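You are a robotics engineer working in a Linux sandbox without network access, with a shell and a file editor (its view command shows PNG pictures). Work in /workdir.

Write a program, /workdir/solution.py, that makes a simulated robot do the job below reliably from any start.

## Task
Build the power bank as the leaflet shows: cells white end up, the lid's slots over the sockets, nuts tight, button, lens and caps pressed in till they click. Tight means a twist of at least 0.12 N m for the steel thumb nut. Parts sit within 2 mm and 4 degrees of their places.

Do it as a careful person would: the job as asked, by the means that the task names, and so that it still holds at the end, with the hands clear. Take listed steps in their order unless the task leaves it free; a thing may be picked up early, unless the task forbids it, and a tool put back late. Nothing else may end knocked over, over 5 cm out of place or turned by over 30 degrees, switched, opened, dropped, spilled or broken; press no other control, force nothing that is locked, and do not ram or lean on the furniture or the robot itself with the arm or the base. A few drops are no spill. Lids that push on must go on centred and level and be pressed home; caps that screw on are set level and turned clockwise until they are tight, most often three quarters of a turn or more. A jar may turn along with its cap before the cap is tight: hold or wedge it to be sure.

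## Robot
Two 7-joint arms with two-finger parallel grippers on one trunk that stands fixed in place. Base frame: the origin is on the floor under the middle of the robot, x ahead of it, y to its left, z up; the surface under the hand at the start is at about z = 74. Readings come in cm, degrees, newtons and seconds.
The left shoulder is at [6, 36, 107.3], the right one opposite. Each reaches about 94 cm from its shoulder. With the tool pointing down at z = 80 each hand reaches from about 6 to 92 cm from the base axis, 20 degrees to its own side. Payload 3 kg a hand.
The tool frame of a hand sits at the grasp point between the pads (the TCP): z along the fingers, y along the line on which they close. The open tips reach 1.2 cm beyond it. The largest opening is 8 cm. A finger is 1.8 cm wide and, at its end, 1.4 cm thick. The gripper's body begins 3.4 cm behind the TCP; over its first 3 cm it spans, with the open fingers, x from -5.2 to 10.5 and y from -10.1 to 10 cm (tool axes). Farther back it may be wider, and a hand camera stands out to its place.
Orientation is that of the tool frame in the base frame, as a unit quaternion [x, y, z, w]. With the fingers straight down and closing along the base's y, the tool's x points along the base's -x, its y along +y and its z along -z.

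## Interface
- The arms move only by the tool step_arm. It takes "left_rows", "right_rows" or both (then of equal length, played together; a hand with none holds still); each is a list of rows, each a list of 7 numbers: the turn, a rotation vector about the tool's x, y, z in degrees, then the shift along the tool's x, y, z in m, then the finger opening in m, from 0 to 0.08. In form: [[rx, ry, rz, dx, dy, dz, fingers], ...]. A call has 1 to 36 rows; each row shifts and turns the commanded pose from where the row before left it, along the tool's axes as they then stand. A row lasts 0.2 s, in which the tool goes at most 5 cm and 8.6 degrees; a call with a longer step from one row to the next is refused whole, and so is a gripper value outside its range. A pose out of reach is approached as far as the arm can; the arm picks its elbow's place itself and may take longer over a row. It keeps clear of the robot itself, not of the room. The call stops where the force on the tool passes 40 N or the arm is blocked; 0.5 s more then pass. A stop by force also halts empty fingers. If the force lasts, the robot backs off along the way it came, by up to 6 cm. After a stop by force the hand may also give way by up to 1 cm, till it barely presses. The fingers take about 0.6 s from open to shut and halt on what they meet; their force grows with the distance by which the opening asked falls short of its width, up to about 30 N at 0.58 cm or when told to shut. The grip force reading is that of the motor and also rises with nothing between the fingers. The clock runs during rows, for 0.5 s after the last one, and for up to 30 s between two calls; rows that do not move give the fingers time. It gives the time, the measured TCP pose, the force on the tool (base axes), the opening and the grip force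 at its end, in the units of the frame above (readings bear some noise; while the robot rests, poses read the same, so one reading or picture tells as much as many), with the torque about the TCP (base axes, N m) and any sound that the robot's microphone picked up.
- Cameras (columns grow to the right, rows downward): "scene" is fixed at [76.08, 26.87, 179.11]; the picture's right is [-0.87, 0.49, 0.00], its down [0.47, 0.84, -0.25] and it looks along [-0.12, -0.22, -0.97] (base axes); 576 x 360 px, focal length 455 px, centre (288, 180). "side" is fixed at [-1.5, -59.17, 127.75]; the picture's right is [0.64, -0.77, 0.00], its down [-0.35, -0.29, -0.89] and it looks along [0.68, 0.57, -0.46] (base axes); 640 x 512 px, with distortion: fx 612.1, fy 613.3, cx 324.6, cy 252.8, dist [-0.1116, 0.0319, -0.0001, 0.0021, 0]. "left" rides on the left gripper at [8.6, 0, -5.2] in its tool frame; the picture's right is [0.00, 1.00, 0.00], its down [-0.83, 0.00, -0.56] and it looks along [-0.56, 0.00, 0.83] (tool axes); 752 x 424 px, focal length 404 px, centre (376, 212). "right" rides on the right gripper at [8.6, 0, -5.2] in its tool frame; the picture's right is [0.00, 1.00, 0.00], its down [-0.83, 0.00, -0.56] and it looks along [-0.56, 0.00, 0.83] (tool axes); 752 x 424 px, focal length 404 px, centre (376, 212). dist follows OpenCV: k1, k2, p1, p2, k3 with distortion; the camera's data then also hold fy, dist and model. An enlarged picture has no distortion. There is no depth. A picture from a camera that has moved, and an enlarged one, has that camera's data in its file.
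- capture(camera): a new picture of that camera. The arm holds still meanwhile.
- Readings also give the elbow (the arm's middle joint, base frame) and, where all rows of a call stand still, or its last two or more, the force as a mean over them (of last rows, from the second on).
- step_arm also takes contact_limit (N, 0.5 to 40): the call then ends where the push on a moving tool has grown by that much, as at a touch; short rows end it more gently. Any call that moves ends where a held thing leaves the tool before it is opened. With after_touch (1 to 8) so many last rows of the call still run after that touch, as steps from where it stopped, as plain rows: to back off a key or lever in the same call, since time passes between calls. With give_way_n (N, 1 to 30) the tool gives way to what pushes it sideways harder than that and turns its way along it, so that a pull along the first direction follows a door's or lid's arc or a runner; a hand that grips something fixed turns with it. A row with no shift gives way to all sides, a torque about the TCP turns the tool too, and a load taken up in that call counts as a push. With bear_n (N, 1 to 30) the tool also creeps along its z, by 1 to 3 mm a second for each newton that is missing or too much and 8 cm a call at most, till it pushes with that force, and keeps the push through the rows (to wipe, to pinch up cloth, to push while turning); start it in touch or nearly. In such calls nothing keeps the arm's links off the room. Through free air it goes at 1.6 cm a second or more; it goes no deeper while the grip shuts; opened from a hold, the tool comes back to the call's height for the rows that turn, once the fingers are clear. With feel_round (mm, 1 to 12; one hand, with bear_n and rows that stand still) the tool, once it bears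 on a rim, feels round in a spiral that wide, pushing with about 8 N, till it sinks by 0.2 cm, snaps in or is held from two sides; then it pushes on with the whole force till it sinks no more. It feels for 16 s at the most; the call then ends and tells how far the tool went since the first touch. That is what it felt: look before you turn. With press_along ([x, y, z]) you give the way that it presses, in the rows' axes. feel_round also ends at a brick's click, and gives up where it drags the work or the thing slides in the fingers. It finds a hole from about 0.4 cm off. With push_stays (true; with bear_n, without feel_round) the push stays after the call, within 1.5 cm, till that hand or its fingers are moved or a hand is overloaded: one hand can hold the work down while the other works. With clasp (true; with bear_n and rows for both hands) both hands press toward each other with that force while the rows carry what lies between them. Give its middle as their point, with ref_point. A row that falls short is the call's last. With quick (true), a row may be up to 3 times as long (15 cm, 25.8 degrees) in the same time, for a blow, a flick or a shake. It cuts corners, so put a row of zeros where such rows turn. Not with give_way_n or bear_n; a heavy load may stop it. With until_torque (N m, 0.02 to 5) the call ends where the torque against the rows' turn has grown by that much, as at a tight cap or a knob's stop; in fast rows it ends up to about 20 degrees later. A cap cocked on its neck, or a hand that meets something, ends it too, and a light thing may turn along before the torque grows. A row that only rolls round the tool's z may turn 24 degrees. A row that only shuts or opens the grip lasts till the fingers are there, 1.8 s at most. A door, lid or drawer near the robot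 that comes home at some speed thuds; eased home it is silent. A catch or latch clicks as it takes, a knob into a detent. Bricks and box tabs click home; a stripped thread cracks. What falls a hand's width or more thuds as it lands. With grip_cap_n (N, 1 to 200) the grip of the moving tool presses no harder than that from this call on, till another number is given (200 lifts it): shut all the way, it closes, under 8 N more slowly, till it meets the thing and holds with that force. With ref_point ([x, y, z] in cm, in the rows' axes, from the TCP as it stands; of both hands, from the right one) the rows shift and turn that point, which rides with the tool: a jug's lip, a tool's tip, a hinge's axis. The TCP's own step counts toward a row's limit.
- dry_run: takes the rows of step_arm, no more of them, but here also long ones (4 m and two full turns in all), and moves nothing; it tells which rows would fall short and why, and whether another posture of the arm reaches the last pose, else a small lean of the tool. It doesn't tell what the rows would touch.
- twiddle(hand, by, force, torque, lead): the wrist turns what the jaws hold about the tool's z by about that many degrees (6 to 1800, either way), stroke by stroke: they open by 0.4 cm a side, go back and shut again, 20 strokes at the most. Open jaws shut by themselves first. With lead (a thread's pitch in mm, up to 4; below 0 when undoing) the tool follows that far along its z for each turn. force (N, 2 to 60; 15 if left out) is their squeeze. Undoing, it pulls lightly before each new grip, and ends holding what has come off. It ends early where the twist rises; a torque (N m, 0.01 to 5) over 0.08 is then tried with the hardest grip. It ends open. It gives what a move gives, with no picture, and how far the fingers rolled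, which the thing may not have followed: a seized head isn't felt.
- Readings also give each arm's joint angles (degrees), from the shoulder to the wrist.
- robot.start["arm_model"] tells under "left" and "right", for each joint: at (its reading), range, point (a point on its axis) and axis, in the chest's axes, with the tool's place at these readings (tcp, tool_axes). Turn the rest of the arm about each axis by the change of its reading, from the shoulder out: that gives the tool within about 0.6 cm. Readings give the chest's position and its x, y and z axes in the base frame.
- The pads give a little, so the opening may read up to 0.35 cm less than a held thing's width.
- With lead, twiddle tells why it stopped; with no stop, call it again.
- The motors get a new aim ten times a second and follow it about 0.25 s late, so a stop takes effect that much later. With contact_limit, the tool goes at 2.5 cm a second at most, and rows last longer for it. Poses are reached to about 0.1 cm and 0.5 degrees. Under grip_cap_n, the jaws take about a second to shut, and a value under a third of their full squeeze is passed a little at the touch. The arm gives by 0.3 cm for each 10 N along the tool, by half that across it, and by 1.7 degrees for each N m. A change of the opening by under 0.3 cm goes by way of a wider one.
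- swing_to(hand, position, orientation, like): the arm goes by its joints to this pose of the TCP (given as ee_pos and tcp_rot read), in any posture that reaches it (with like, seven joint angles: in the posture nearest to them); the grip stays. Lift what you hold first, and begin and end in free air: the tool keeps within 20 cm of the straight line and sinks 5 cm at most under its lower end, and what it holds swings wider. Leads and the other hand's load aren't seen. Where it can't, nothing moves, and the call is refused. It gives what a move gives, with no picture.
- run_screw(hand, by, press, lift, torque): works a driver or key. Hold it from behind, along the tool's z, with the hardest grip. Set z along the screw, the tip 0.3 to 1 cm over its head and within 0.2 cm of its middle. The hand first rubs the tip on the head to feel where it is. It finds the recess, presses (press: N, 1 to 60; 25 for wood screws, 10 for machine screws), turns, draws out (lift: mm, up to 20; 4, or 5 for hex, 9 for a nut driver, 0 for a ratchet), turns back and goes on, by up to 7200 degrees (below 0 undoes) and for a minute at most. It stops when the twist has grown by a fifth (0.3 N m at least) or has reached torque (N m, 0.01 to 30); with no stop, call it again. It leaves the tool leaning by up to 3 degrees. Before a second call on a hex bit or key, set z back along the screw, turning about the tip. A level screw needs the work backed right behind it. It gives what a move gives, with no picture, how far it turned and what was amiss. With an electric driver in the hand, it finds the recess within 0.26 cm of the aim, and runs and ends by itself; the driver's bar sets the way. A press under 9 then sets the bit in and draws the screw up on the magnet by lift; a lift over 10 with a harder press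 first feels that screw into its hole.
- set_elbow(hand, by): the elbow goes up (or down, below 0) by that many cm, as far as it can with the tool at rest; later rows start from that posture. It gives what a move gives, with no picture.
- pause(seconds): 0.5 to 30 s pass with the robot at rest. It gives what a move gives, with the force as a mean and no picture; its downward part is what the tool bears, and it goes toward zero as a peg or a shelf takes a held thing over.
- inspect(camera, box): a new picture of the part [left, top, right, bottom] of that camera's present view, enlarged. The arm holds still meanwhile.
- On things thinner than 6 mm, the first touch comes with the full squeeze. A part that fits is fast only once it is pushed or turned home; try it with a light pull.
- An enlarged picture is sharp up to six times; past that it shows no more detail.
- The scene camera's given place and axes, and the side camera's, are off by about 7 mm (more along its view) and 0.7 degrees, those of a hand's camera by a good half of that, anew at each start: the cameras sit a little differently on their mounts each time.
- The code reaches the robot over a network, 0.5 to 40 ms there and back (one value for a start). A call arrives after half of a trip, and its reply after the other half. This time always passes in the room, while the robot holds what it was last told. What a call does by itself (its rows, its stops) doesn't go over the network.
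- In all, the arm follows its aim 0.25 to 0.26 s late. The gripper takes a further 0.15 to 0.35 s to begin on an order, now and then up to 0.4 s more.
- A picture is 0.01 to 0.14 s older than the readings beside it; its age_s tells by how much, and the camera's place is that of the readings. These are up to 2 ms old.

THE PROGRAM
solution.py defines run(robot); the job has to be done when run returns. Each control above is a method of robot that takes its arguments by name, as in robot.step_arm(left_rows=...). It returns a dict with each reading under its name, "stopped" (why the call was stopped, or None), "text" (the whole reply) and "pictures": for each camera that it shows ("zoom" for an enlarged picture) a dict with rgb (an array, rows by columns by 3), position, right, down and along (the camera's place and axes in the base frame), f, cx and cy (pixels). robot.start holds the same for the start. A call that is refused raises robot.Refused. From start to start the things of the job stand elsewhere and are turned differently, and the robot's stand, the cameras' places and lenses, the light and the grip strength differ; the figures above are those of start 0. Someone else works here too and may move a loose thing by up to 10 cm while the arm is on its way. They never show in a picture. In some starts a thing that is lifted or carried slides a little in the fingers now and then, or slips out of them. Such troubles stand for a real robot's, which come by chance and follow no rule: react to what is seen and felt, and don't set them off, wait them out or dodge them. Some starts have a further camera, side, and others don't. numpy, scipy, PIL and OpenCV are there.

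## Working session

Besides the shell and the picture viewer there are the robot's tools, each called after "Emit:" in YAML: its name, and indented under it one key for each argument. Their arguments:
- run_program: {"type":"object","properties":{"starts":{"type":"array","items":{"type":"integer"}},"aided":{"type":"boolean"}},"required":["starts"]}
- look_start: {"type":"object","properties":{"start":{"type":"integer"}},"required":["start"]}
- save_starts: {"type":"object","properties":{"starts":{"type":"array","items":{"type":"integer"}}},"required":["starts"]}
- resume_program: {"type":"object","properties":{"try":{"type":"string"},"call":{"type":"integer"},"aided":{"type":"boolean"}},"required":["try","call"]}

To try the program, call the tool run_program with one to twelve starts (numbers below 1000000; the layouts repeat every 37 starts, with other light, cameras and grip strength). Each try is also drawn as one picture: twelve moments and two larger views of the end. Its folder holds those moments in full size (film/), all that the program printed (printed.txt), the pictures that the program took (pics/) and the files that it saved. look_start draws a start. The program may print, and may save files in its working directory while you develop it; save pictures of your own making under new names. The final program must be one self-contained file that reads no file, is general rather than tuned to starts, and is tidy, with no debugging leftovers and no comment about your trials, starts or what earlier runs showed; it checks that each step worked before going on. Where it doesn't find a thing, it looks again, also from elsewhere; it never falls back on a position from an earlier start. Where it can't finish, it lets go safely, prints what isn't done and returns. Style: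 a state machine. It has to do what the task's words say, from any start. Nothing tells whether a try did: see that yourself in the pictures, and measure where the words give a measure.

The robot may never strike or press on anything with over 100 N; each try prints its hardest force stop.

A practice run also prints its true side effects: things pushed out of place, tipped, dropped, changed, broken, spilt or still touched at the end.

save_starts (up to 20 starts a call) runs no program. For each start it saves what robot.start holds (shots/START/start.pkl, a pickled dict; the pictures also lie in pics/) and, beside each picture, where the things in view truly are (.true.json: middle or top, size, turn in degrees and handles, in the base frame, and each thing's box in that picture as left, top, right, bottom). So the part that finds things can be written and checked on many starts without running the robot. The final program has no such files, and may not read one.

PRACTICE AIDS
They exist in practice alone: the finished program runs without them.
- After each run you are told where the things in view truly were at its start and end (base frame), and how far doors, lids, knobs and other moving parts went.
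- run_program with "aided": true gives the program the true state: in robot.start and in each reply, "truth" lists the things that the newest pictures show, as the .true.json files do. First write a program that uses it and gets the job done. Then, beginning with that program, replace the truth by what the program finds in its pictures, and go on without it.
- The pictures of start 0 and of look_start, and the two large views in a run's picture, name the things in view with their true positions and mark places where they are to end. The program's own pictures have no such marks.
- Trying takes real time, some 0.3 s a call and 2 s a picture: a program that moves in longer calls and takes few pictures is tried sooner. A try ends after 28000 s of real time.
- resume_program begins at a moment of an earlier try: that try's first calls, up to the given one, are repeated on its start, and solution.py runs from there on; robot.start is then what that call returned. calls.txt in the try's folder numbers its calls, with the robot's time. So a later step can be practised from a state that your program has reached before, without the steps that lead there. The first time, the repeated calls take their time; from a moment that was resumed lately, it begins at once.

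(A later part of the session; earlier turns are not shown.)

Emit:
run_program:
  starts: [335,336,337,338,339,340,341,342]
  aided: true

```text
start 335: the program ran to its end; ended at 2061 s after 1229 calls; force stops 1, the hardest at 63 N; side effects: none; picture: runs/053_start335/film.png
truly, at the start (base frame, cm): lithium cell middle [47.6, 21.2, 77.2], turned 70.0 degrees; lithium cell middle [60.6, 15.2, 77.6], turned -43.0 degrees; lithium cell middle [60.6, 10.8, 77.6], turned 4.0 degrees; lithium cell middle [46.2, -6.9, 77.2], turned -160.0 degrees; lithium cell middle [85.9, 17.1, 77.2], turned -92.0 degrees; lithium cell middle [65.4, 15.2, 77.6], turned 145.0 degrees; lithium cell middle [65.4, 10.8, 77.6], turned -168.0 degrees; lithium cell middle [78.1, -2.9, 77.2], turned 39.0 degrees; upright charging board middle [76.2, -27.0, 77.4], turned -90.0 degrees; contact bar middle [94.2, -37.8, 74.4], turned 104.0 degrees; contact bar middle [71.4, -49.9, 74.4], turned -176.0 degrees; socket board middle [67.5, -27.0, 76.7], turned -90.0 degrees; aluminium sleeve middle [75.2, 10.0, 77.9], turned -50.0 degrees; power bank lid middle [74.5, -41.0, 76.5], turned -90.0 degrees; steel thumb nut middle [72.7, -22.8, 76.0], turned 36.0 degrees; steel thumb nut middle [60.3, -15.6, 74.6], turned 140.0 degrees
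truly, at the end (base frame, cm): lithium cell middle [70.6, -6.8, 78.3], turned -35.0 degrees; lithium cell middle [67.4, -13.1, 78.3], turned -132.0 degrees; lithium cell middle [70.7, -8.9, 78.3], turned 35.0 degrees; lithium cell middle [70.6, -13.1, 78.3], turned 155.0 degrees; lithium cell middle [67.4, -11.0, 78.3], turned -154.0 degrees; lithium cell middle [67.3, -6.9, 78.3], turned 40.0 degrees; lithium cell middle [70.6, -11.0, 78.3], turned -168.0 degrees; lithium cell middle [67.3, -8.9, 78.3], turned 57.0 degrees; upright charging board middle [69.1, -10.0, 78.1], turned -90.0 degrees; contact bar middle [67.3, -10.0, 81.4], turned 90.0 degrees; contact bar middle [70.6, -10.0, 81.4], turned -90.0 degrees; socket board middle [69.0, -10.0, 82.4], turned -90.0 degrees; aluminium sleeve middle [69.0, -9.9, 79.0], turned -90.0 degrees; power bank lid middle [69.0, -10.0, 83.2], turned -90.0 degrees; steel thumb nut middle [69.0, -6.2, 84.2], turned 16.0 degrees; steel thumb nut middle [69.0, -13.8, 84.2], turned 159.0 degrees
The power bank is built.
judge
2061s calls 1228 cpu 188 MB 468; #522 the right hand was stopped on its way: the held thing left the tool; #615 the left hand didn't get hold of the socket board; #683 the right hand didn't get hold of the socket board; #824 the lid lies otherwise than it was thought to; #854 the right hand was stopped on its way: the held thing left the tool; #988 the right hand was stopped on its way: the held thing left the tool

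start 336: the program ran to its end; ended at 2414 s after 1488 calls; force stops 0; side effects: none; picture: runs/053_start336/film.png
truly, at the start (base frame, cm): lithium cell middle [48.5, 29.0, 77.2], turned -32.0 degrees; lithium cell middle [50.5, 17.2, 77.6], turned -62.0 degrees; lithium cell middle [49.1, 13.0, 77.6], turned -15.0 degrees; lithium cell middle [47.6, 8.9, 77.6], turned 32.0 degrees; lithium cell middle [80.7, 16.0, 77.2], turned 12.0 degrees; lithium cell middle [81.0, 23.3, 77.2], turned 158.0 degrees; lithium cell middle [53.6, 11.4, 77.6], turned 173.0 degrees; lithium cell middle [62.4, 3.8, 77.2], turned 83.0 degrees; upright charging board middle [76.2, -22.0, 77.4], turned -90.0 degrees; contact bar middle [50.8, -26.1, 74.4], turned -124.0 degrees; contact bar middle [43.1, -40.0, 74.4], turned 78.0 degrees; socket board middle [67.5, -22.0, 76.7], turned -90.0 degrees; aluminium sleeve middle [79.7, -6.5, 77.9], turned -116.0 degrees; power bank lid middle [74.5, -36.0, 76.5], turned -90.0 degrees; steel thumb nut middle [61.2, -27.4, 76.0], turned 114.0 degrees; steel thumb nut middle [43.4, -31.6, 74.6], turned -12.0 degrees
truly, at the end (base frame, cm): lithium cell middle [70.6, -8.2, 78.3], turned -107.0 degrees; lithium cell middle [67.4, -3.9, 78.3], turned -75.0 degrees; lithium cell middle [70.6, -6.1, 78.3], turned -28.0 degrees; lithium cell middle [67.4, -6.0, 78.3], turned 34.0 degrees; lithium cell middle [67.4, -1.9, 78.3], turned 73.0 degrees; lithium cell middle [70.7, -4.0, 78.3], turned 125.0 degrees; lithium cell middle [67.4, -8.1, 78.3], turned 85.0 degrees; lithium cell middle [70.7, -1.9, 78.3], turned 126.0 degrees; upright charging board middle [69.0, -5.0, 78.1], turned -91.0 degrees; contact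 bar middle [70.6, -5.0, 81.4], turned -90.0 degrees; contact bar middle [67.4, -5.0, 81.4], turned 90.0 degrees; socket board middle [69.0, -5.0, 82.4], turned -90.0 degrees; aluminium sleeve middle [69.0, -5.0, 79.0], turned -91.0 degrees; power bank lid middle [69.0, -5.0, 83.2], turned -90.0 degrees; steel thumb nut middle [69.0, -1.2, 84.2], turned 99.0 degrees; steel thumb nut middle [69.0, -8.8, 84.2], turned -14.0 degrees
The power bank is built.
judge
2414s calls 1487 cpu 428 MB 397; #376 the right hand was stopped on its way: the held thing left the tool; #513 no charging board is to be seen; #571 no charging board is to be seen; #679 no charging board is to be seen; #761 the charging board is not to be made out in the fingers; #1019 the right hand was stopped on its way: the held thing left the tool; #1178 the right hand was stopped on its way: the held thing left the tool; #1360 the right hand didn't get hold of the cap

start 337: the program ran to its end; ended at 2372 s after 1504 calls; force stops 0; side effects: none; picture: runs/053_start337/film.png
truly, at the start (base frame, cm): lithium cell middle [71.1, 38.1, 77.2], turned 86.0 degrees; lithium cell middle [65.6, 28.2, 77.6], turned -51.0 degrees; lithium cell middle [65.0, 23.8, 77.6], turned -4.0 degrees; lithium cell middle [64.4, 19.5, 77.6], turned 43.0 degrees; lithium cell middle [80.1, 29.1, 77.2], turned 6.0 degrees; lithium cell middle [70.4, 27.5, 77.6], turned 137.0 degrees; lithium cell middle [69.8, 23.2, 77.6], turned -176.0 degrees; lithium cell middle [80.5, 7.6, 77.2], turned 56.0 degrees; upright charging board middle [76.2, -12.0, 77.4], turned -90.0 degrees; contact bar middle [61.4, 1.0, 74.4], turned 95.0 degrees; contact bar middle [63.4, -24.7, 75.8], turned 37.0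 degrees; socket board middle [67.5, -12.0, 76.7], turned -90.0 degrees; aluminium sleeve middle [52.6, 12.7, 77.9], turned -148.0 degrees; power bank lid middle [74.5, -26.0, 76.5], turned -90.0 degrees; steel thumb nut middle [43.7, -14.4, 74.6], turned -123.0 degrees; steel thumb nut middle [36.2, -18.1, 74.6], turned 179.0 degrees
truly, at the end (base frame, cm): lithium cell middle [70.7, 8.1, 78.3], turned 101.0 degrees; lithium cell middle [70.6, 3.9, 78.3], turned -88.0 degrees; lithium cell middle [67.3, 1.8, 78.3], turned 36.0 degrees; lithium cell middle [67.4, 6.0, 78.3], turned 31.0 degrees; lithium cell middle [70.6, 1.8, 78.3], turned 52.0 degrees; lithium cell middle [70.6, 6.0, 78.3], turned 100.0 degrees; lithium cell middle [67.3, 8.1, 78.3], turned -123.0 degrees; lithium cell middle [67.4, 3.9, 78.3], turned 14.0 degrees; upright charging board middle [68.9, 5.0, 78.1], turned 90.0 degrees; contact bar middle [67.3, 5.0, 81.4], turned 89.0 degrees; contact bar middle [70.6, 5.0, 81.4], turned 89.0 degrees; socket board middle [69.0, 5.0, 82.4], turned -91.0 degrees; aluminium sleeve middle [69.0, 5.0, 79.0], turned -91.0 degrees; power bank lid middle [69.0, 5.0, 83.2], turned -90.0 degrees; steel thumb nut middle [69.0, 1.2, 84.2], turned -162.0 degrees; steel thumb nut middle [69.0, 8.8, 84.2], turned 173.0 degrees
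The power bank is built.
judge
2372s calls 1503 cpu 355 MB 409; #395 the right hand was stopped on its way: the held thing left the tool; #536 no charging board is to be seen; #595 no charging board is to be seen; #658 no charging board is to be seen; #978 the right hand was stopped on its way: the held thing left the tool; #1032 the right hand met something on its way down to the lid; #1085 the right hand met something on its way down to the lid; #1399 the right hand was stopped on its way: the held thing left the tool

start 338: the program ran to its end; ended at 3422 s after 2349 calls; force stops 0; side effects: none; picture: runs/053_start338/film.png
truly, at the start (base frame, cm): lithium cell middle [72.6, 26.4, 77.2], turned 162.0 degrees; lithium cell middle [70.5, 11.8, 77.6], turned -41.0 degrees; lithium cell middle [70.7, 7.4, 77.6], turned 6.0 degrees; lithium cell middle [64.3, -1.9, 77.2], turned 29.0 degrees; lithium cell middle [68.6, 26.3, 77.2], turned 166.0 degrees; lithium cell middle [75.3, 11.9, 77.6], turned 147.0 degrees; lithium cell middle [82.6, 10.5, 77.2], turned -42.0 degrees; lithium cell middle [87.2, 8.8, 77.2], turned 125.0 degrees; upright charging board middle [86.2, -27.0, 77.4], turned -90.0 degrees; contact bar middle [50.1, -32.3, 74.4], turned -109.0 degrees; contact bar middle [87.9, -56.0, 74.4], turned -39.0 degrees; socket board middle [77.5, -27.0, 76.7], turned -90.0 degrees; aluminium sleeve middle [85.4, 23.0, 77.9], turned -148.0 degrees; power bank lid middle [84.5, -41.0, 76.5], turned -90.0 degrees; steel thumb nut middle [79.0, -36.4, 76.0], turned 63.0 degrees; steel thumb nut middle [57.2, -37.5, 74.6], turned -6.0 degrees
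truly, at the end (base frame, cm): lithium cell middle [80.7, -11.1, 78.3], turned 132.0 degrees; lithium cell middle [80.7, -9.0, 78.3], turned 15.0 degrees; lithium cell middle [80.6, -13.2, 78.3], turned -27.0 degrees; lithium cell middle [80.7, -6.9, 78.3], turned -60.0 degrees; lithium cell middle [77.4, -6.9, 78.3], turned -135.0 degrees; lithium cell middle [77.3, -13.2, 78.3], turned 123.0 degrees; lithium cell middle [77.3, -9.0, 78.3], turned -132.0 degrees; lithium cell middle [77.3, -11.1, 78.3], turned 78.0 degrees; upright charging board middle [78.9, -10.0, 78.1], turned -91.0 degrees; contact bar middle [80.6, -10.0, 81.4], turned -90.0 degrees; contact bar middle [77.4, -10.0, 81.4], turned -91.0 degrees; socket board middle [79.0, -10.0, 82.4], turned -90.0 degrees; aluminium sleeve middle [79.0, -10.0, 79.0], turned 89.0 degrees; power bank lid middle [79.0, -10.0, 83.2], turned -91.0 degrees; steel thumb nut middle [94.3, -1.1, 74.9], turned -4.0 degrees; steel thumb nut middle [79.0, -6.2, 84.2], turned -23.0 degrees
Stopped because no nut is to be seen. Not put in: 1 x nut, 1 x button, 1 x lens, 2 x cap.
3422s calls 2348 cpu 790 MB 399; #499 the right hand was stopped on its way: stopped in row 19 (right hand): the ; #777 the socket board lies otherwise than it was thought to; #790 the right hand was stopped on its way: the held thing left the tool; #922 the left hand was stopped on its way: stopped in row 7 (left hand): the hel; #1078 the right hand was stopped on its way: the held thing left the tool; #1314 no nut is to be seen; #1457 no nut is to be seen; #1561 no nut is to be seen

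start 339: the program ran to its end; ended at 1735 s after 1313 calls; force stops 1, the hardest at 40 N; side effects: none; picture: runs/053_start339/film.png
truly, at the start (base frame, cm): lithium cell middle [54.2, 39.9, 77.2], turned 47.0 degrees; lithium cell middle [50.9, 20.4, 77.2], turned -127.0 degrees; lithium cell middle [60.6, 25.8, 77.6], turned 4.0 degrees; lithium cell middle [54.2, 11.4, 77.2], turned 11.0 degrees; lithium cell middle [65.4, 34.6, 77.6], turned 98.0 degrees; lithium cell middle [70.8, 34.1, 77.2], turned 61.0 degrees; lithium cell middle [65.4, 25.8, 77.6], turned -168.0 degrees; lithium cell middle [63.4, 6.0, 77.2], turned 120.0 degrees; upright charging board middle [76.2, -12.0, 77.4], turned -90.0 degrees; contact bar middle [71.4, -4.0, 74.6], turned -173.0 degrees; contact bar middle [43.7, -24.1, 74.4], turned -102.0 degrees; socket board middle [67.5, -12.0, 76.7], turned -90.0 degrees; aluminium sleeve middle [78.1, 19.2, 77.9], turned 54.0 degrees; power bank lid middle [74.5, -26.0, 76.5], turned -90.0 degrees; steel thumb nut middle [58.7, 9.3, 74.6], turned -35.0 degrees; steel thumb nut middle [50.0, -8.6, 74.6], turned -23.0 degrees
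truly, at the end (base frame, cm): lithium cell middle [70.6, 3.9, 78.3], turned 14.0 degrees; lithium cell middle [70.6, 6.0, 78.3], turned -156.0 degrees; lithium cell middle [67.3, 6.0, 78.3], turned -11.0 degrees; lithium cell middle [70.6, 1.8, 78.3], turned -51.0 degrees; lithium cell middle [67.3, 1.8, 78.3], turned 125.0 degrees; lithium cell middle [70.6, 8.1, 78.3], turned 79.0 degrees; lithium cell middle [67.3, 3.9, 78.3], turned 178.0 degrees; lithium cell middle [67.3, 8.1, 78.3], turned 131.0 degrees; upright charging board middle [69.0, 4.9, 78.1], turned -90.0 degrees; contact bar middle [67.3, 4.9, 81.4], turned -90.0 degrees; contact bar middle [70.6, 4.9, 81.4], turned -90.0 degrees; socket board middle [69.0, 5.0, 82.4], turned -89.0 degrees; aluminium sleeve middle [68.9, 4.9, 79.0], turned 90.0 degrees; power bank lid middle [46.0, 1.0, 74.3], turned -93.0 degrees; steel thumb nut middle [58.7, 9.3, 74.6], turned -34.0 degrees; steel thumb nut middle [50.0, -8.6, 74.6], turned -23.0 degrees
Stopped because the lid doesn't get to its place. Not put in: 1 x lid, 2 x nut, 1 x button, 1 x lens, 2 x cap.
1735s calls 1312 cpu 224 MB 414; #301 the left hand was stopped on its way: stopped in row 5 (left hand): the hel; #636 the left hand was stopped on its way: the held thing left the tool; #832 the right hand was stopped on its way: stopped in row 3 (right hand): the h; #971 the lid didn't come along: stopped in row 4 (right hand): the held thing le; #1081 the lid didn't come along: stopped in row 4 (right hand): the held thing le; #1240 the lid didn't come along: stopped in row 3 (right hand): the held thing le; #1307 the lid doesn't get to its place

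start 340: the program ran to its end; ended at 1706 s after 1041 calls; force stops 0; side effects: none; picture: runs/053_start340/film.png
truly, at the start (base frame, cm): lithium cell middle [47.2, 30.7, 77.2], turned -20.0 degrees; lithium cell middle [60.4, 31.5, 77.6], turned -38.0 degrees; lithium cell middle [60.8, 27.2, 77.6], turned 9.0 degrees; lithium cell middle [61.2, 22.8, 77.6], turned 56.0 degrees; lithium cell middle [79.4, 38.3, 77.2], turned -98.0 degrees; lithium cell middle [65.2, 32.0, 77.6], turned 150.0 degrees; lithium cell middle [65.6, 27.6, 77.6], turned -163.0 degrees; lithium cell middle [67.3, 17.3, 77.2], turned 64.0 degrees; upright charging board middle [76.2, -12.0, 77.4], turned -90.0 degrees; contact bar middle [56.0, 6.7, 74.4], turned 172.0 degrees; contact bar middle [89.6, -28.0, 74.4], turned -103.0 degrees; socket board middle [67.5, -12.0, 76.7], turned -90.0 degrees; aluminium sleeve middle [76.0, 20.5, 77.9], turned 1.0 degrees; power bank lid middle [74.5, -26.0, 76.5], turned -90.0 degrees; steel thumb nut middle [78.5, -4.6, 74.6], turned 75.0 degrees; steel thumb nut middle [47.2, 1.1, 74.6], turned -35.0 degrees
truly, at the end (base frame, cm): lithium cell middle [70.6, 1.8, 78.3], turned -110.0 degrees; lithium cell middle [67.4, 4.0, 78.3], turned -57.0 degrees; lithium cell middle [67.3, 1.8, 78.3], turned 49.0 degrees; lithium cell middle [67.3, 6.1, 78.3], turned 35.0 degrees; lithium cell middle [70.6, 8.1, 78.3], turned -83.0 degrees; lithium cell middle [67.3, 8.1, 78.3], turned -155.0 degrees; lithium cell middle [70.6, 3.9, 78.3], turned 162.0 degrees; lithium cell middle [70.6, 6.0, 78.3], turned 17.0 degrees; upright charging board middle [69.0, 5.0, 78.1], turned -90.0 degrees; contact bar middle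 [70.6, 4.9, 81.4], turned 90.0 degrees; contact bar middle [67.3, 5.0, 81.4], turned -90.0 degrees; socket board middle [69.0, 5.0, 82.4], turned -90.0 degrees; aluminium sleeve middle [69.0, 5.0, 79.0], turned -90.0 degrees; power bank lid middle [69.0, 5.0, 83.2], turned -91.0 degrees; steel thumb nut middle [69.0, 1.2, 84.2], turned 21.0 degrees; steel thumb nut middle [69.0, 8.8, 84.2], turned -58.0 degrees
The power bank is built.
judge
1706s calls 1040 cpu 128 MB 402; #570 the right hand was stopped on its way: the held thing left the tool; #724 the right hand was stopped on its way: the held thing left the tool; #923 the right hand was stopped on its way: the held thing left the tool

start 341: the program ran to its end; ended at 1720 s after 1017 calls; force stops 0; side effects: none; picture: runs/053_start341/film.png
truly, at the start (base frame, cm): lithium cell middle [48.9, 23.8, 77.2], turned -89.0 degrees; lithium cell middle [60.3, 17.5, 77.6], turned -46.0 degrees; lithium cell middle [60.1, 13.1, 77.6], turned 1.0 degrees; lithium cell middle [59.9, 8.7, 77.6], turned 48.0 degrees; lithium cell middle [59.3, 31.1, 77.2], turned 171.0 degrees; lithium cell middle [65.1, 17.3, 77.6], turned 142.0 degrees; lithium cell middle [64.9, 12.9, 77.6], turned -171.0 degrees; lithium cell middle [72.0, 12.2, 77.2], turned 40.0 degrees; upright charging board middle [76.2, -22.0, 77.4], turned -90.0 degrees; contact bar middle [48.0, -37.7, 74.4], turned -68.0 degrees; contact bar middle [48.4, -15.9, 74.4], turned 116.0 degrees; socket board middle [67.5, -22.0, 76.7], turned -90.0 degrees; aluminium sleeve middle [80.1, -4.3, 77.9], turned -63.0 degrees; power bank lid middle [74.5, -36.0, 76.5], turned -90.0 degrees; steel thumb nut middle [58.4, -6.5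, 74.6], turned -106.0 degrees; steel thumb nut middle [68.4, -51.1, 74.6], turned -53.0 degrees
truly, at the end (base frame, cm): lithium cell middle [70.7, -1.9, 78.3], turned -59.0 degrees; lithium cell middle [67.4, -4.0, 78.3], turned -56.0 degrees; lithium cell middle [67.4, -8.2, 78.3], turned -71.0 degrees; lithium cell middle [70.7, -8.2, 78.3], turned -10.0 degrees; lithium cell middle [70.7, -6.1, 78.3], turned 125.0 degrees; lithium cell middle [67.4, -1.9, 78.3], turned -154.0 degrees; lithium cell middle [67.4, -6.1, 78.3], turned 178.0 degrees; lithium cell middle [70.7, -4.0, 78.3], turned 9.0 degrees; upright charging board middle [69.0, -5.0, 78.1], turned -90.0 degrees; contact bar middle [67.4, -5.0, 81.4], turned 90.0 degrees; contact bar middle [70.6, -5.0, 81.4], turned 90.0 degrees; socket board middle [69.0, -5.0, 82.4], turned -90.0 degrees; aluminium sleeve middle [69.0, -5.0, 79.0], turned -91.0 degrees; power bank lid middle [69.0, -5.0, 83.2], turned -90.0 degrees; steel thumb nut middle [69.0, -8.8, 84.2], turned -95.0 degrees; steel thumb nut middle [69.0, -1.2, 84.2], turned -32.0 degrees
The power bank is built.
judge
1720s calls 1016 cpu 104 MB 384; #456 the right hand was stopped on its way: the held thing left the tool; #521 the right hand was stopped on its way: the held thing left the tool; #944 the right hand was stopped on its way: the held thing left the tool

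start 342: the program ran to its end; ended at 2005 s after 1308 calls; force stops 0; side effects: none; picture: runs/053_start342/film.png
truly, at the start (base frame, cm): lithium cell middle [47.8, 33.6, 77.2], turned -102.0 degrees; lithium cell middle [52.5, 27.3, 77.2], turned 84.0 degrees; lithium cell middle [60.6, 20.8, 77.6], turned 4.0 degrees; lithium cell middle [55.9, 7.8, 77.2], turned -178.0 degrees; lithium cell middle [73.9, 32.4, 77.2], turned -32.0 degrees; lithium cell middle [77.6, 26.3, 77.2], turned 9.0 degrees; lithium cell middle [65.4, 20.8, 77.6], turned -168.0 degrees; lithium cell middle [57.5, -5.7, 77.2], turned -60.0 degrees; upright charging board middle [76.2, -17.0, 77.4], turned -90.0 degrees; contact bar middle [63.6, -35.6, 75.8], turned 108.0 degrees; contact bar middle [69.6, -44.8, 74.4], turned -152.0 degrees; socket board middle [67.5, -17.0, 76.7], turned -90.0 degrees; aluminium sleeve middle [78.5, 6.9, 77.9], turned -77.0 degrees; power bank lid middle [74.5, -31.0, 76.5], turned -90.0 degrees; steel thumb nut middle [61.4, -6.4, 74.6], turned -9.0 degrees; steel thumb nut middle [47.8, -17.5, 74.6], turned -174.0 degrees
truly, at the end (base frame, cm): lithium cell middle [70.7, -1.1, 78.3], turned -151.0 degrees; lithium cell middle [67.3, 3.2, 78.3], turned 145.0 degrees; lithium cell middle [67.4, 1.1, 78.3], turned -11.0 degrees; lithium cell middle [70.7, 3.1, 78.3], turned -132.0 degrees; lithium cell middle [70.6, 1.0, 78.3], turned -79.0 degrees; lithium cell middle [67.4, -3.2, 78.3], turned 54.0 degrees; lithium cell middle [67.4, -1.1, 78.3], turned 177.0 degrees; lithium cell middle [70.7, -3.2, 78.3], turned -90.0 degrees; upright charging board middle [68.9, 0.0, 78.1], turned -90.0 degrees; contact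 bar middle [67.4, 0.0, 81.4], turned 90.0 degrees; contact bar middle [70.7, 0.0, 81.4], turned -90.0 degrees; socket board middle [69.0, 0.0, 82.4], turned -90.0 degrees; aluminium sleeve middle [69.1, 0.0, 79.0], turned -90.0 degrees; power bank lid middle [69.1, 0.0, 83.2], turned -90.0 degrees; steel thumb nut middle [69.0, -3.8, 84.2], turned -54.0 degrees; steel thumb nut middle [69.0, 3.8, 84.2], turned 148.0 degrees
The power bank is built.
judge
2005s calls 1307 cpu 165 MB 387; #253 the left hand was stopped on its way: the held thing left the tool; #471 the right hand was stopped on its way: the held thing left the tool; #587 the right hand was stopped on its way: stopped in row 10 (right hand): the ; #696 the right hand was stopped on its way: stopped in row 3 (right hand): the h; #828 the left hand didn't get hold of the nut; #999 the right hand was stopped on its way: the held thing left the tool; #1167 the left hand was stopped on its way: stopped in row 18 (left hand): the he
```

```bash
cd /workdir; export OMP_NUM_THREADS=1; W=150 P="route|look|SLID|!!|left the tool|in tool|force" dev/ev 053_start339 790 1320 | cut -c1-165 | head -90
```

```text
 look#794 hand sleeve score 0.83 moved [0.01 -0.03 0. -0.23 0.01 -0.06]
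 look#808 place sleeve score 0.87 moved [-0.04 -0.05 -0.02 -0.02 -0.19 -0.21]
 route ('lid', '+z', ([74.49, -26.01, 76.47])) pickRt0y90o7.40^0.00c0.8 > carryRt0y90o7.40^0.00c0.2
 look#816 hover lid score 1.00 moved [0.02 -0.01 0.01 -0.01 -0. -0.01]
 route ('lid', '+z', ([69.01, 4.99, 83.16])) carryRt0y90o7.40^0.00c0.2
 look#830 hand lid score 0.03 moved [0.01 -0. -0. 0.17 -0.18 0.19]
 as thought 0.03 SLID
 #832 1168s step R24 69.00,4.92,14.20 err[17. 6.92 -3.8 ] F[0.4 -1.2 0.1] w3.56  @row 3: the held thing left the tool
!! SETBACK the right hand was stopped on its way: @row 3: the held thing left the tool
 look#880 examine lid score 1.00 moved [-0.01 -0.01 -0.02 0. 0.01 0.09]
 look#886 examine cap score 0.94 moved [-0.02 -0.02 0.02 -0. 0.02 0.34]
 route ('lid', '-z', ([54.19, 9.52, 74.31])) pickRt0y71o7.40^0.00c14.9 > put_downRt0y86o7.40^0.00c5.0
 look#889 hover lid score 1.00 moved [0.01 0. -0.03 0.02 -0.02 0.05]
 route ('lid', '-z', ([46. , 1. , 74.35])) put_downRt0y86o7.50^0.01c5.0
 look#910 examine lid score 1.00 moved [0. -0.03 -0.05 -0.02 -0.08 -0.1 ]
 route ('lid', '-z', ([46.02, 0.95, 74.3 ])) pickRt0y86o7.40^0.00c14.3 > put_downRt0y71o7.40^0.00c5.0
 look#913 hover lid score 1.00 moved [0.01 0.02 -0.01 0.05 0. -0.05]
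 route ('lid', '-z', ([46. , 1. , 74.35])) put_downRt0y86o7.50^0.02c5.1
 look#935 examine lid score 1.00 moved [0.01 -0.04 -0.06 0. 0.02 -0. ]
 route ('lid', '-z', ([46.07, 1.02, 74.29])) pickRt0y86o7.40^0.00c14.3 > put_downRt0y71o7.40^0.00c5.0
 look#938 hover lid score 1.00 moved [-0.01 -0.01 -0. 0.03 -0. 0. ]
 route ('lid', '-z', ([46. , 1. , 74.35])) put_downRt0y86o7.40^0.00c5.0
 look#961 examine lid score 1.00 moved [-0. 0.01 -0.04 0.03 -0.01 -0. ]
 route ('lid', '-z', ([46.12, 1.05, 74.31])) pickRt0y86o7.40^0.00c14.3 > put_downRt0y71o7.40^0.00c5.0
 look#964 hover lid score 1.00 moved [0.02 0.03 -0.03 0.02 0.01 0.03]
 #971 1338s step R4 45.95,0.93,10.11 err[-0.19 -0.15 -0.09] F[-0.2 -0.9 0.2] w2.0  @row 4: the held thing left the tool
!! SETBACK the lid didn't come along: @row 4: the held thing left the tool
 look#1021 examine lid score 1.00 moved [0. 0.01 -0.04 -0.02 0.01 0.13]
 route ('lid', '-z', ([45.76, 1.09, 74.29])) pickRt0y85o7.40^0.00c14.3 > put_downRt0y85o7.40^0.00c5.0
 look#1024 hover lid score 1.00 moved [0.03 0.01 -0.02 0.04 0.01 -0. ]
 route ('lid', '-z', ([46. , 1. , 74.35])) put_downRt0y85o7.50^0.00c5.0
 look#1047 examine lid score 1.00 moved [-0. -0.04 -0.04 -0.01 0.02 -0.01]
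 route ('lid', '-z', ([46.06, 0.93, 74.32])) pickRt0y85o7.40^0.00c14.2 > put_downRt0y85o7.40^0.00c5.0
 look#1050 hover lid score 1.00 moved [0.01 0.02 -0.02 0.07 -0.01 -0. ]
 route ('lid', '-z', ([46. , 1. , 74.35])) put_downRt0y85o7.50^0.00c5.0
 look#1071 examine lid score 0.98 moved [-0.03 0.06 -0.04 0.05 -0.04 0.02]
 route ('lid', '-z', ([46.12, 1.07, 74.31])) pickRt0y85o7.40^0.00c14.3 > put_downRt0y85o7.40^0.00c5.0
 look#1074 hover lid score 1.00 moved [0. 0.01 -0.03 0.03 0. -0.04]
 #1081 1465s step R4 46.21,1.22,10.19 err[0.09 0.14 -0.01] F[0.5 -0.3 -1. ] w1.96  @row 4: the held thing left the tool
!! SETBACK the lid didn't come along: @row 4: the held thing left the tool
 look#1131 examine lid score 1.00 moved [-0.02 0.06 -0.02 -0.01 -0.03 0.09]
 route ('lid', '-z', ([46.17, 0.94, 74.29])) pickRt0y85o7.40^0.00c14.3 > put_downRt0y70o7.40^0.00c5.0
 look#1134 hover lid score 1.00 moved [0.02 0.01 -0.03 0.02 0.01 0.05]
 route ('lid', '-z', ([46. , 1. , 74.36])) put_downRt0y85o7.50^0.00c5.0
 look#1157 examine lid score 1.00 moved [-0.03 -0.01 -0.04 0.04 0.03 0.1 ]
 route ('lid', '-z', ([46.15, 0.95, 74.31])) pickRt0y85o7.40^0.00c14.3 > put_downRt0y70o7.40^0.00c5.0
 look#1160 hover lid score 1.00 moved [0.04 0.03 -0.03 0.06 -0. -0. ]
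 route ('lid', '-z', ([46. , 1. , 74.35])) put_downRt0y85o7.50^0.03c5.1
 look#1181 examine lid score 0.98 moved [-0.02 -0.03 -0.04 0.01 -0.07 0.04]
 route ('lid', '-z', ([45.98, 1. , 74.31])) pickRt0y85o7.40^0.00c14.3 > put_downRt0y70o7.40^0.00c5.0
 look#1184 hover lid score 1.00 moved [0.03 0.02 -0.03 0.01 0.02 -0.01]
 route ('lid', '-z', ([46. , 1. , 74.35])) put_downRt0y85o7.50^0.00c5.0
 look#1205 examine lid score 1.00 moved [-0.05 0.01 -0.05 0.04 0.06 -0.11]
 route ('lid', '-z', ([45.98, 0.95, 74.3 ])) pickRt0y85o7.40^0.00c14.3 > put_downRt0y70o7.40^0.00c5.0
 look#1208 hover lid score 1.00 moved [0.01 0.04 -0.03 -0.02 0.02 0.04]
 route ('lid', '-z', ([46. , 1. , 74.35])) put_downRt0y85o7.40^0.00c5.0
 look#1230 examine lid score 1.00 moved [0.67 -0.08 -0.04 -0.03 -0.03 -0. ]
 route ('lid', '-z', ([46.75, 0.96, 74.31])) pickRt0y85o7.40^0.00c14.3 > put_downRt0y70o7.40^0.00c5.0
 look#1233 hover lid score 1.00 moved [0.03 -0. -0.03 -0.02 0. 0.06]
 #1240 1659s step R4 47.00,0.73,5.66 err[0.22 -0.23 -4.54] F[-1. 0.4 0.3] w1.39  @row 3: the held thing left the tool
!! SETBACK the lid didn't come along: @row 3: the held thing left the tool
 look#1290 examine lid score 1.00 moved [-0.03 0.03 -0.04 0.01 0. 0.01]
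 route ('lid', '-z', ([46.67, 0.92, 74.28])) pickRt0y85o7.40^0.00c14.3 > put_downRt0y70o7.40^0.00c5.0
 look#1293 hover lid score 1.00 moved [0.03 0.03 -0.02 0.04 0. 0.02]
 #1304 1724s step R7 45.98,0.95,1.23 err[-0.02 -0.05 0.23] F[0.4 0.5 -0.7] w5.97  cl3.0 stops so far: 1, the hardest at 40 N | @row 7: the force on th
!! SETBACK the lid doesn't get to its place
```

```bash
cd /workdir; export OMP_NUM_THREADS=1; grep -n -i "force on\|passed\|blocked" runs/053_start335/log.txt | cut -c1-330; W=150 P="route|look|SLID|!!|left the tool|in tool" dev/ev 053_start335 520 760 | cut -c1-165
```

```text
648:   #614 903s step L3 61.00,-15.29,1.81 err[-1.42  0.39  0.24] F[-3.8  2.8  1.9] w4.27 q42,68,6,57,-22,64,-54  stops so far: 1, the hardest at 63 N | stopped in row 1 (left hand): the force on the tool passed its limit at 63 N (the readings are from after the stop); the commanded pose is now the measured one
 route ('socket board', '+z', ([68.99, -10.02, 82.37])) carryRt0y90o6.40^0.69c1.8
 #522 785s step R10 68.61,-15.60,13.45 err[-0.38 -5.63 1.33] F[0.1 -0.2 -0.1] w0.01  INJECTED left the tool
!! SETBACK the right hand was stopped on its way: the held thing left the tool
 look#569 examine socket board score 0.97 moved [0.01 -0.02 -0.24 -8.58 -1.85 0.01]
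 route ('nut', '+z', ([60.29, -15.61, 74.65])) pickRt7y-0o3.20^0.00c0.8 > put_downRt7y75o3.20^0.00c3.3
 look#572 hover nut score 0.96 moved [-0.03 0. 0. 0. -0.01 -0.02]
 route ('nut', '+z', ([52. , -4. , 74.65])) put_downRt7y75o3.20^0.00c3.3
 look#582 hand nut score 0.98 moved [-0.01 -0.01 -0.01 -0.15 -0.5 -0. ]
 route ('socket board', '-z~9', ([66.19, -18.66, 74.74])) dragRt24y61o0.00^0.00c32.8
 look#590 hover socket board score 0.99 moved [0.01 -0.02 -0. -0.05 -0.03 0.02]
 look#601 examine socket board score 0.88 moved [-0.7 -0.04 -0.29 3.08 -13.55 -178.32]
 route ('socket board', '-z', ([60.43, -17.92, 74.44])) pickLt15y-112o7.40^0.00c18.7 > put_downLt15y-97o7.40^0.00c5.5
 look#609 hover socket board score 0.77 moved [0.02 -0.05 -0.02 0.1 -0.01 0.05]
!! SETBACK the left hand didn't get hold of the socket board
 look#662 examine socket board score 0.81 moved [0.03 -0.05 -0.01 0.06 0.07 0.01]
 look#673 examine nut score 0.97 moved [0. 0.01 -0.01 0.04 -0. 0.01]
 route ('socket board', '-z', ([57.53, -18.9 , 74.44])) pickRt0y76o7.40^0.00c15.9 > put_downRt0y91o7.40^0.00c5.0
 look#676 hover socket board score 0.98 moved [-0.02 0.04 0. 0.01 0. 0.06]
!! SETBACK the right hand didn't get hold of the socket board
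 look#730 examine socket board score 0.94 moved [-0.03 -0.07 -0.01 0.14 -0.01 0.02]
 look#741 examine nut score 0.99 moved [-0.03 -0.07 0.02 0.01 -0.02 -0. ]
 look#752 examine cap score 0.91 moved [0. -0.03 -0.01 -0.01 -0. 0.46]
 route ('socket board', '-z', ([53.41, -20.24, 74.43])) pickLt0y15o6.40^0.00c1.2 > hand_overRt90y0o6.20^0.00c4.3 > carryRt0y90o6.40^0.70c1.9
 look#755 hover socket board score 0.85 moved [0.05 0.03 -0.02 -0.04 0.03 0.02]
```

```bash
cd /workdir; export OMP_NUM_THREADS=1; W=200 dev/lg 053_start335 608 616; W=170 dev/lg 053_start335 677 683; python dev/lk.py 053_start335:601,609,676,755
```

```text
 #608 890s step L10 62.34,-15.68,10.29 err[-0.01 -0.03 0.09] F[0.5 -0.2 -0.8] w7.42 q42,60,7,57,-21,69,-58 
 look#609 hover socket board score 0.77 moved [0.02 -0.05 -0.02 0.1 -0.01 0.05]
 #610 892s step L3 62.41,-15.69,10.24 err[0.05 0.01 0.04] F[0. 0. -0.2] w7.42 q42,61,7,57,-21,69,-58 
 #611 896s step L16 62.40,-15.67,2.28 err[0.04 0.03 -0.04] F[0.5 0.2 -1.3] w7.42 q42,70,6,52,-22,65,-57 cl4.0 
 #612 898s step L10 62.42,-15.68,1.57 err[0.06 0.02 0.05] F[-0.9 0.9 2.5] w7.42 q42,71,6,51,-22,64,-57 {'contact_limit': np.float64(2.0)} @row 10: TOUCH
 #613 902s step L1 62.40,-15.64,1.57 err[-0.02 0.04 0. ] F[0.6 -0.3 2.1] w0.0 q42,71,6,52,-22,64,-57 {'grip_cap_n': 25.0} 
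 #614 903s step L3 61.00,-15.29,1.81 err[-1.42 0.39 0.24] F[-3.8 2.8 1.9] w4.27 q42,68,6,57,-22,64,-54 stops so far: 1, the hardest at 63 N | @row 1: the force on the tool passed its limit at 63 N (th
 #615 905s step L1 61.41,-15.33,1.99 err[0.41 -0.04 0.18] F[-0.2 0.1 -0. ] w7.38 q42,68,6,56,-22,64,-55 stops so far: 1, the hardest at 63 N
!! SETBACK the left hand didn't get hold of the socket board
== #615 905s cpu120 recover socket board(11)
 #616 907s step L8 61.64,-15.33,14.14 err[0.64 -0.04 -0.36] F[0.3 0.1 -0.3] w7.38 q42,56,7,60,-21,72,-58 stops so far: 1, the hardest at 63 N
== #616 907s cpu120 survey socket board(11)
 #677 977s step R3 59.09,-16.32,10.12 err[-0.05 -0.03 -0.08] F[0.1 0.6 0. ] w7.34 q8,24,12,124,-9,32,-49 stops so far: 1, the hardest at 63 N
 #678 981s step R17 59.14,-16.28,2.27 err[-0. 0.01 0.11] F[0.1 -0.1 -1. ] w7.34 q10,35,9,121,-13,24,-46 cl4.0 stops so far: 1, the hardest at 63 N
 #679 984s step R10 59.13,-16.30,1.48 err[-0.01 -0.01 0.12] F[0.1 0. -0. ] w7.34 q10,36,9,121,-13,24,-46 {'contact_limit': np.float64(2.0)} stops so far: 1, the hardest a
 #680 985s step R3 59.17,-16.30,1.34 err[0.03 -0.01 -0.02] F[0.3 -0.2 -0.2] w7.34 q11,36,9,121,-13,24,-46 {'contact_limit': np.float64(2.0)} stops so far: 1, the hardest 
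 #681 988s step R1 59.19,-16.29,1.35 err[0.05 -0. -0.01] F[0. 0.4 0.1] w0.0 q11,36,9,121,-13,24,-46 {'grip_cap_n': 25.0} stops so far: 1, the hardest at 63 N
 #682 990s step R3 59.19,-16.29,1.35 err[0.05 -0. -0.01] F[0. -0.1 -0. ] w7.42 q11,36,9,121,-13,24,-46 stops so far: 1, the hardest at 63 N
 #683 990s step R1 59.19,-16.29,1.35 err[0.05 -0. -0.01] F[0. -0.2 0.2] w7.42 q11,36,9,121,-13,24,-46 stops so far: 1, the hardest at 63 N
!! SETBACK the right hand didn't get hold of the socket board
== #683 990s cpu141 recover socket board(11)
```

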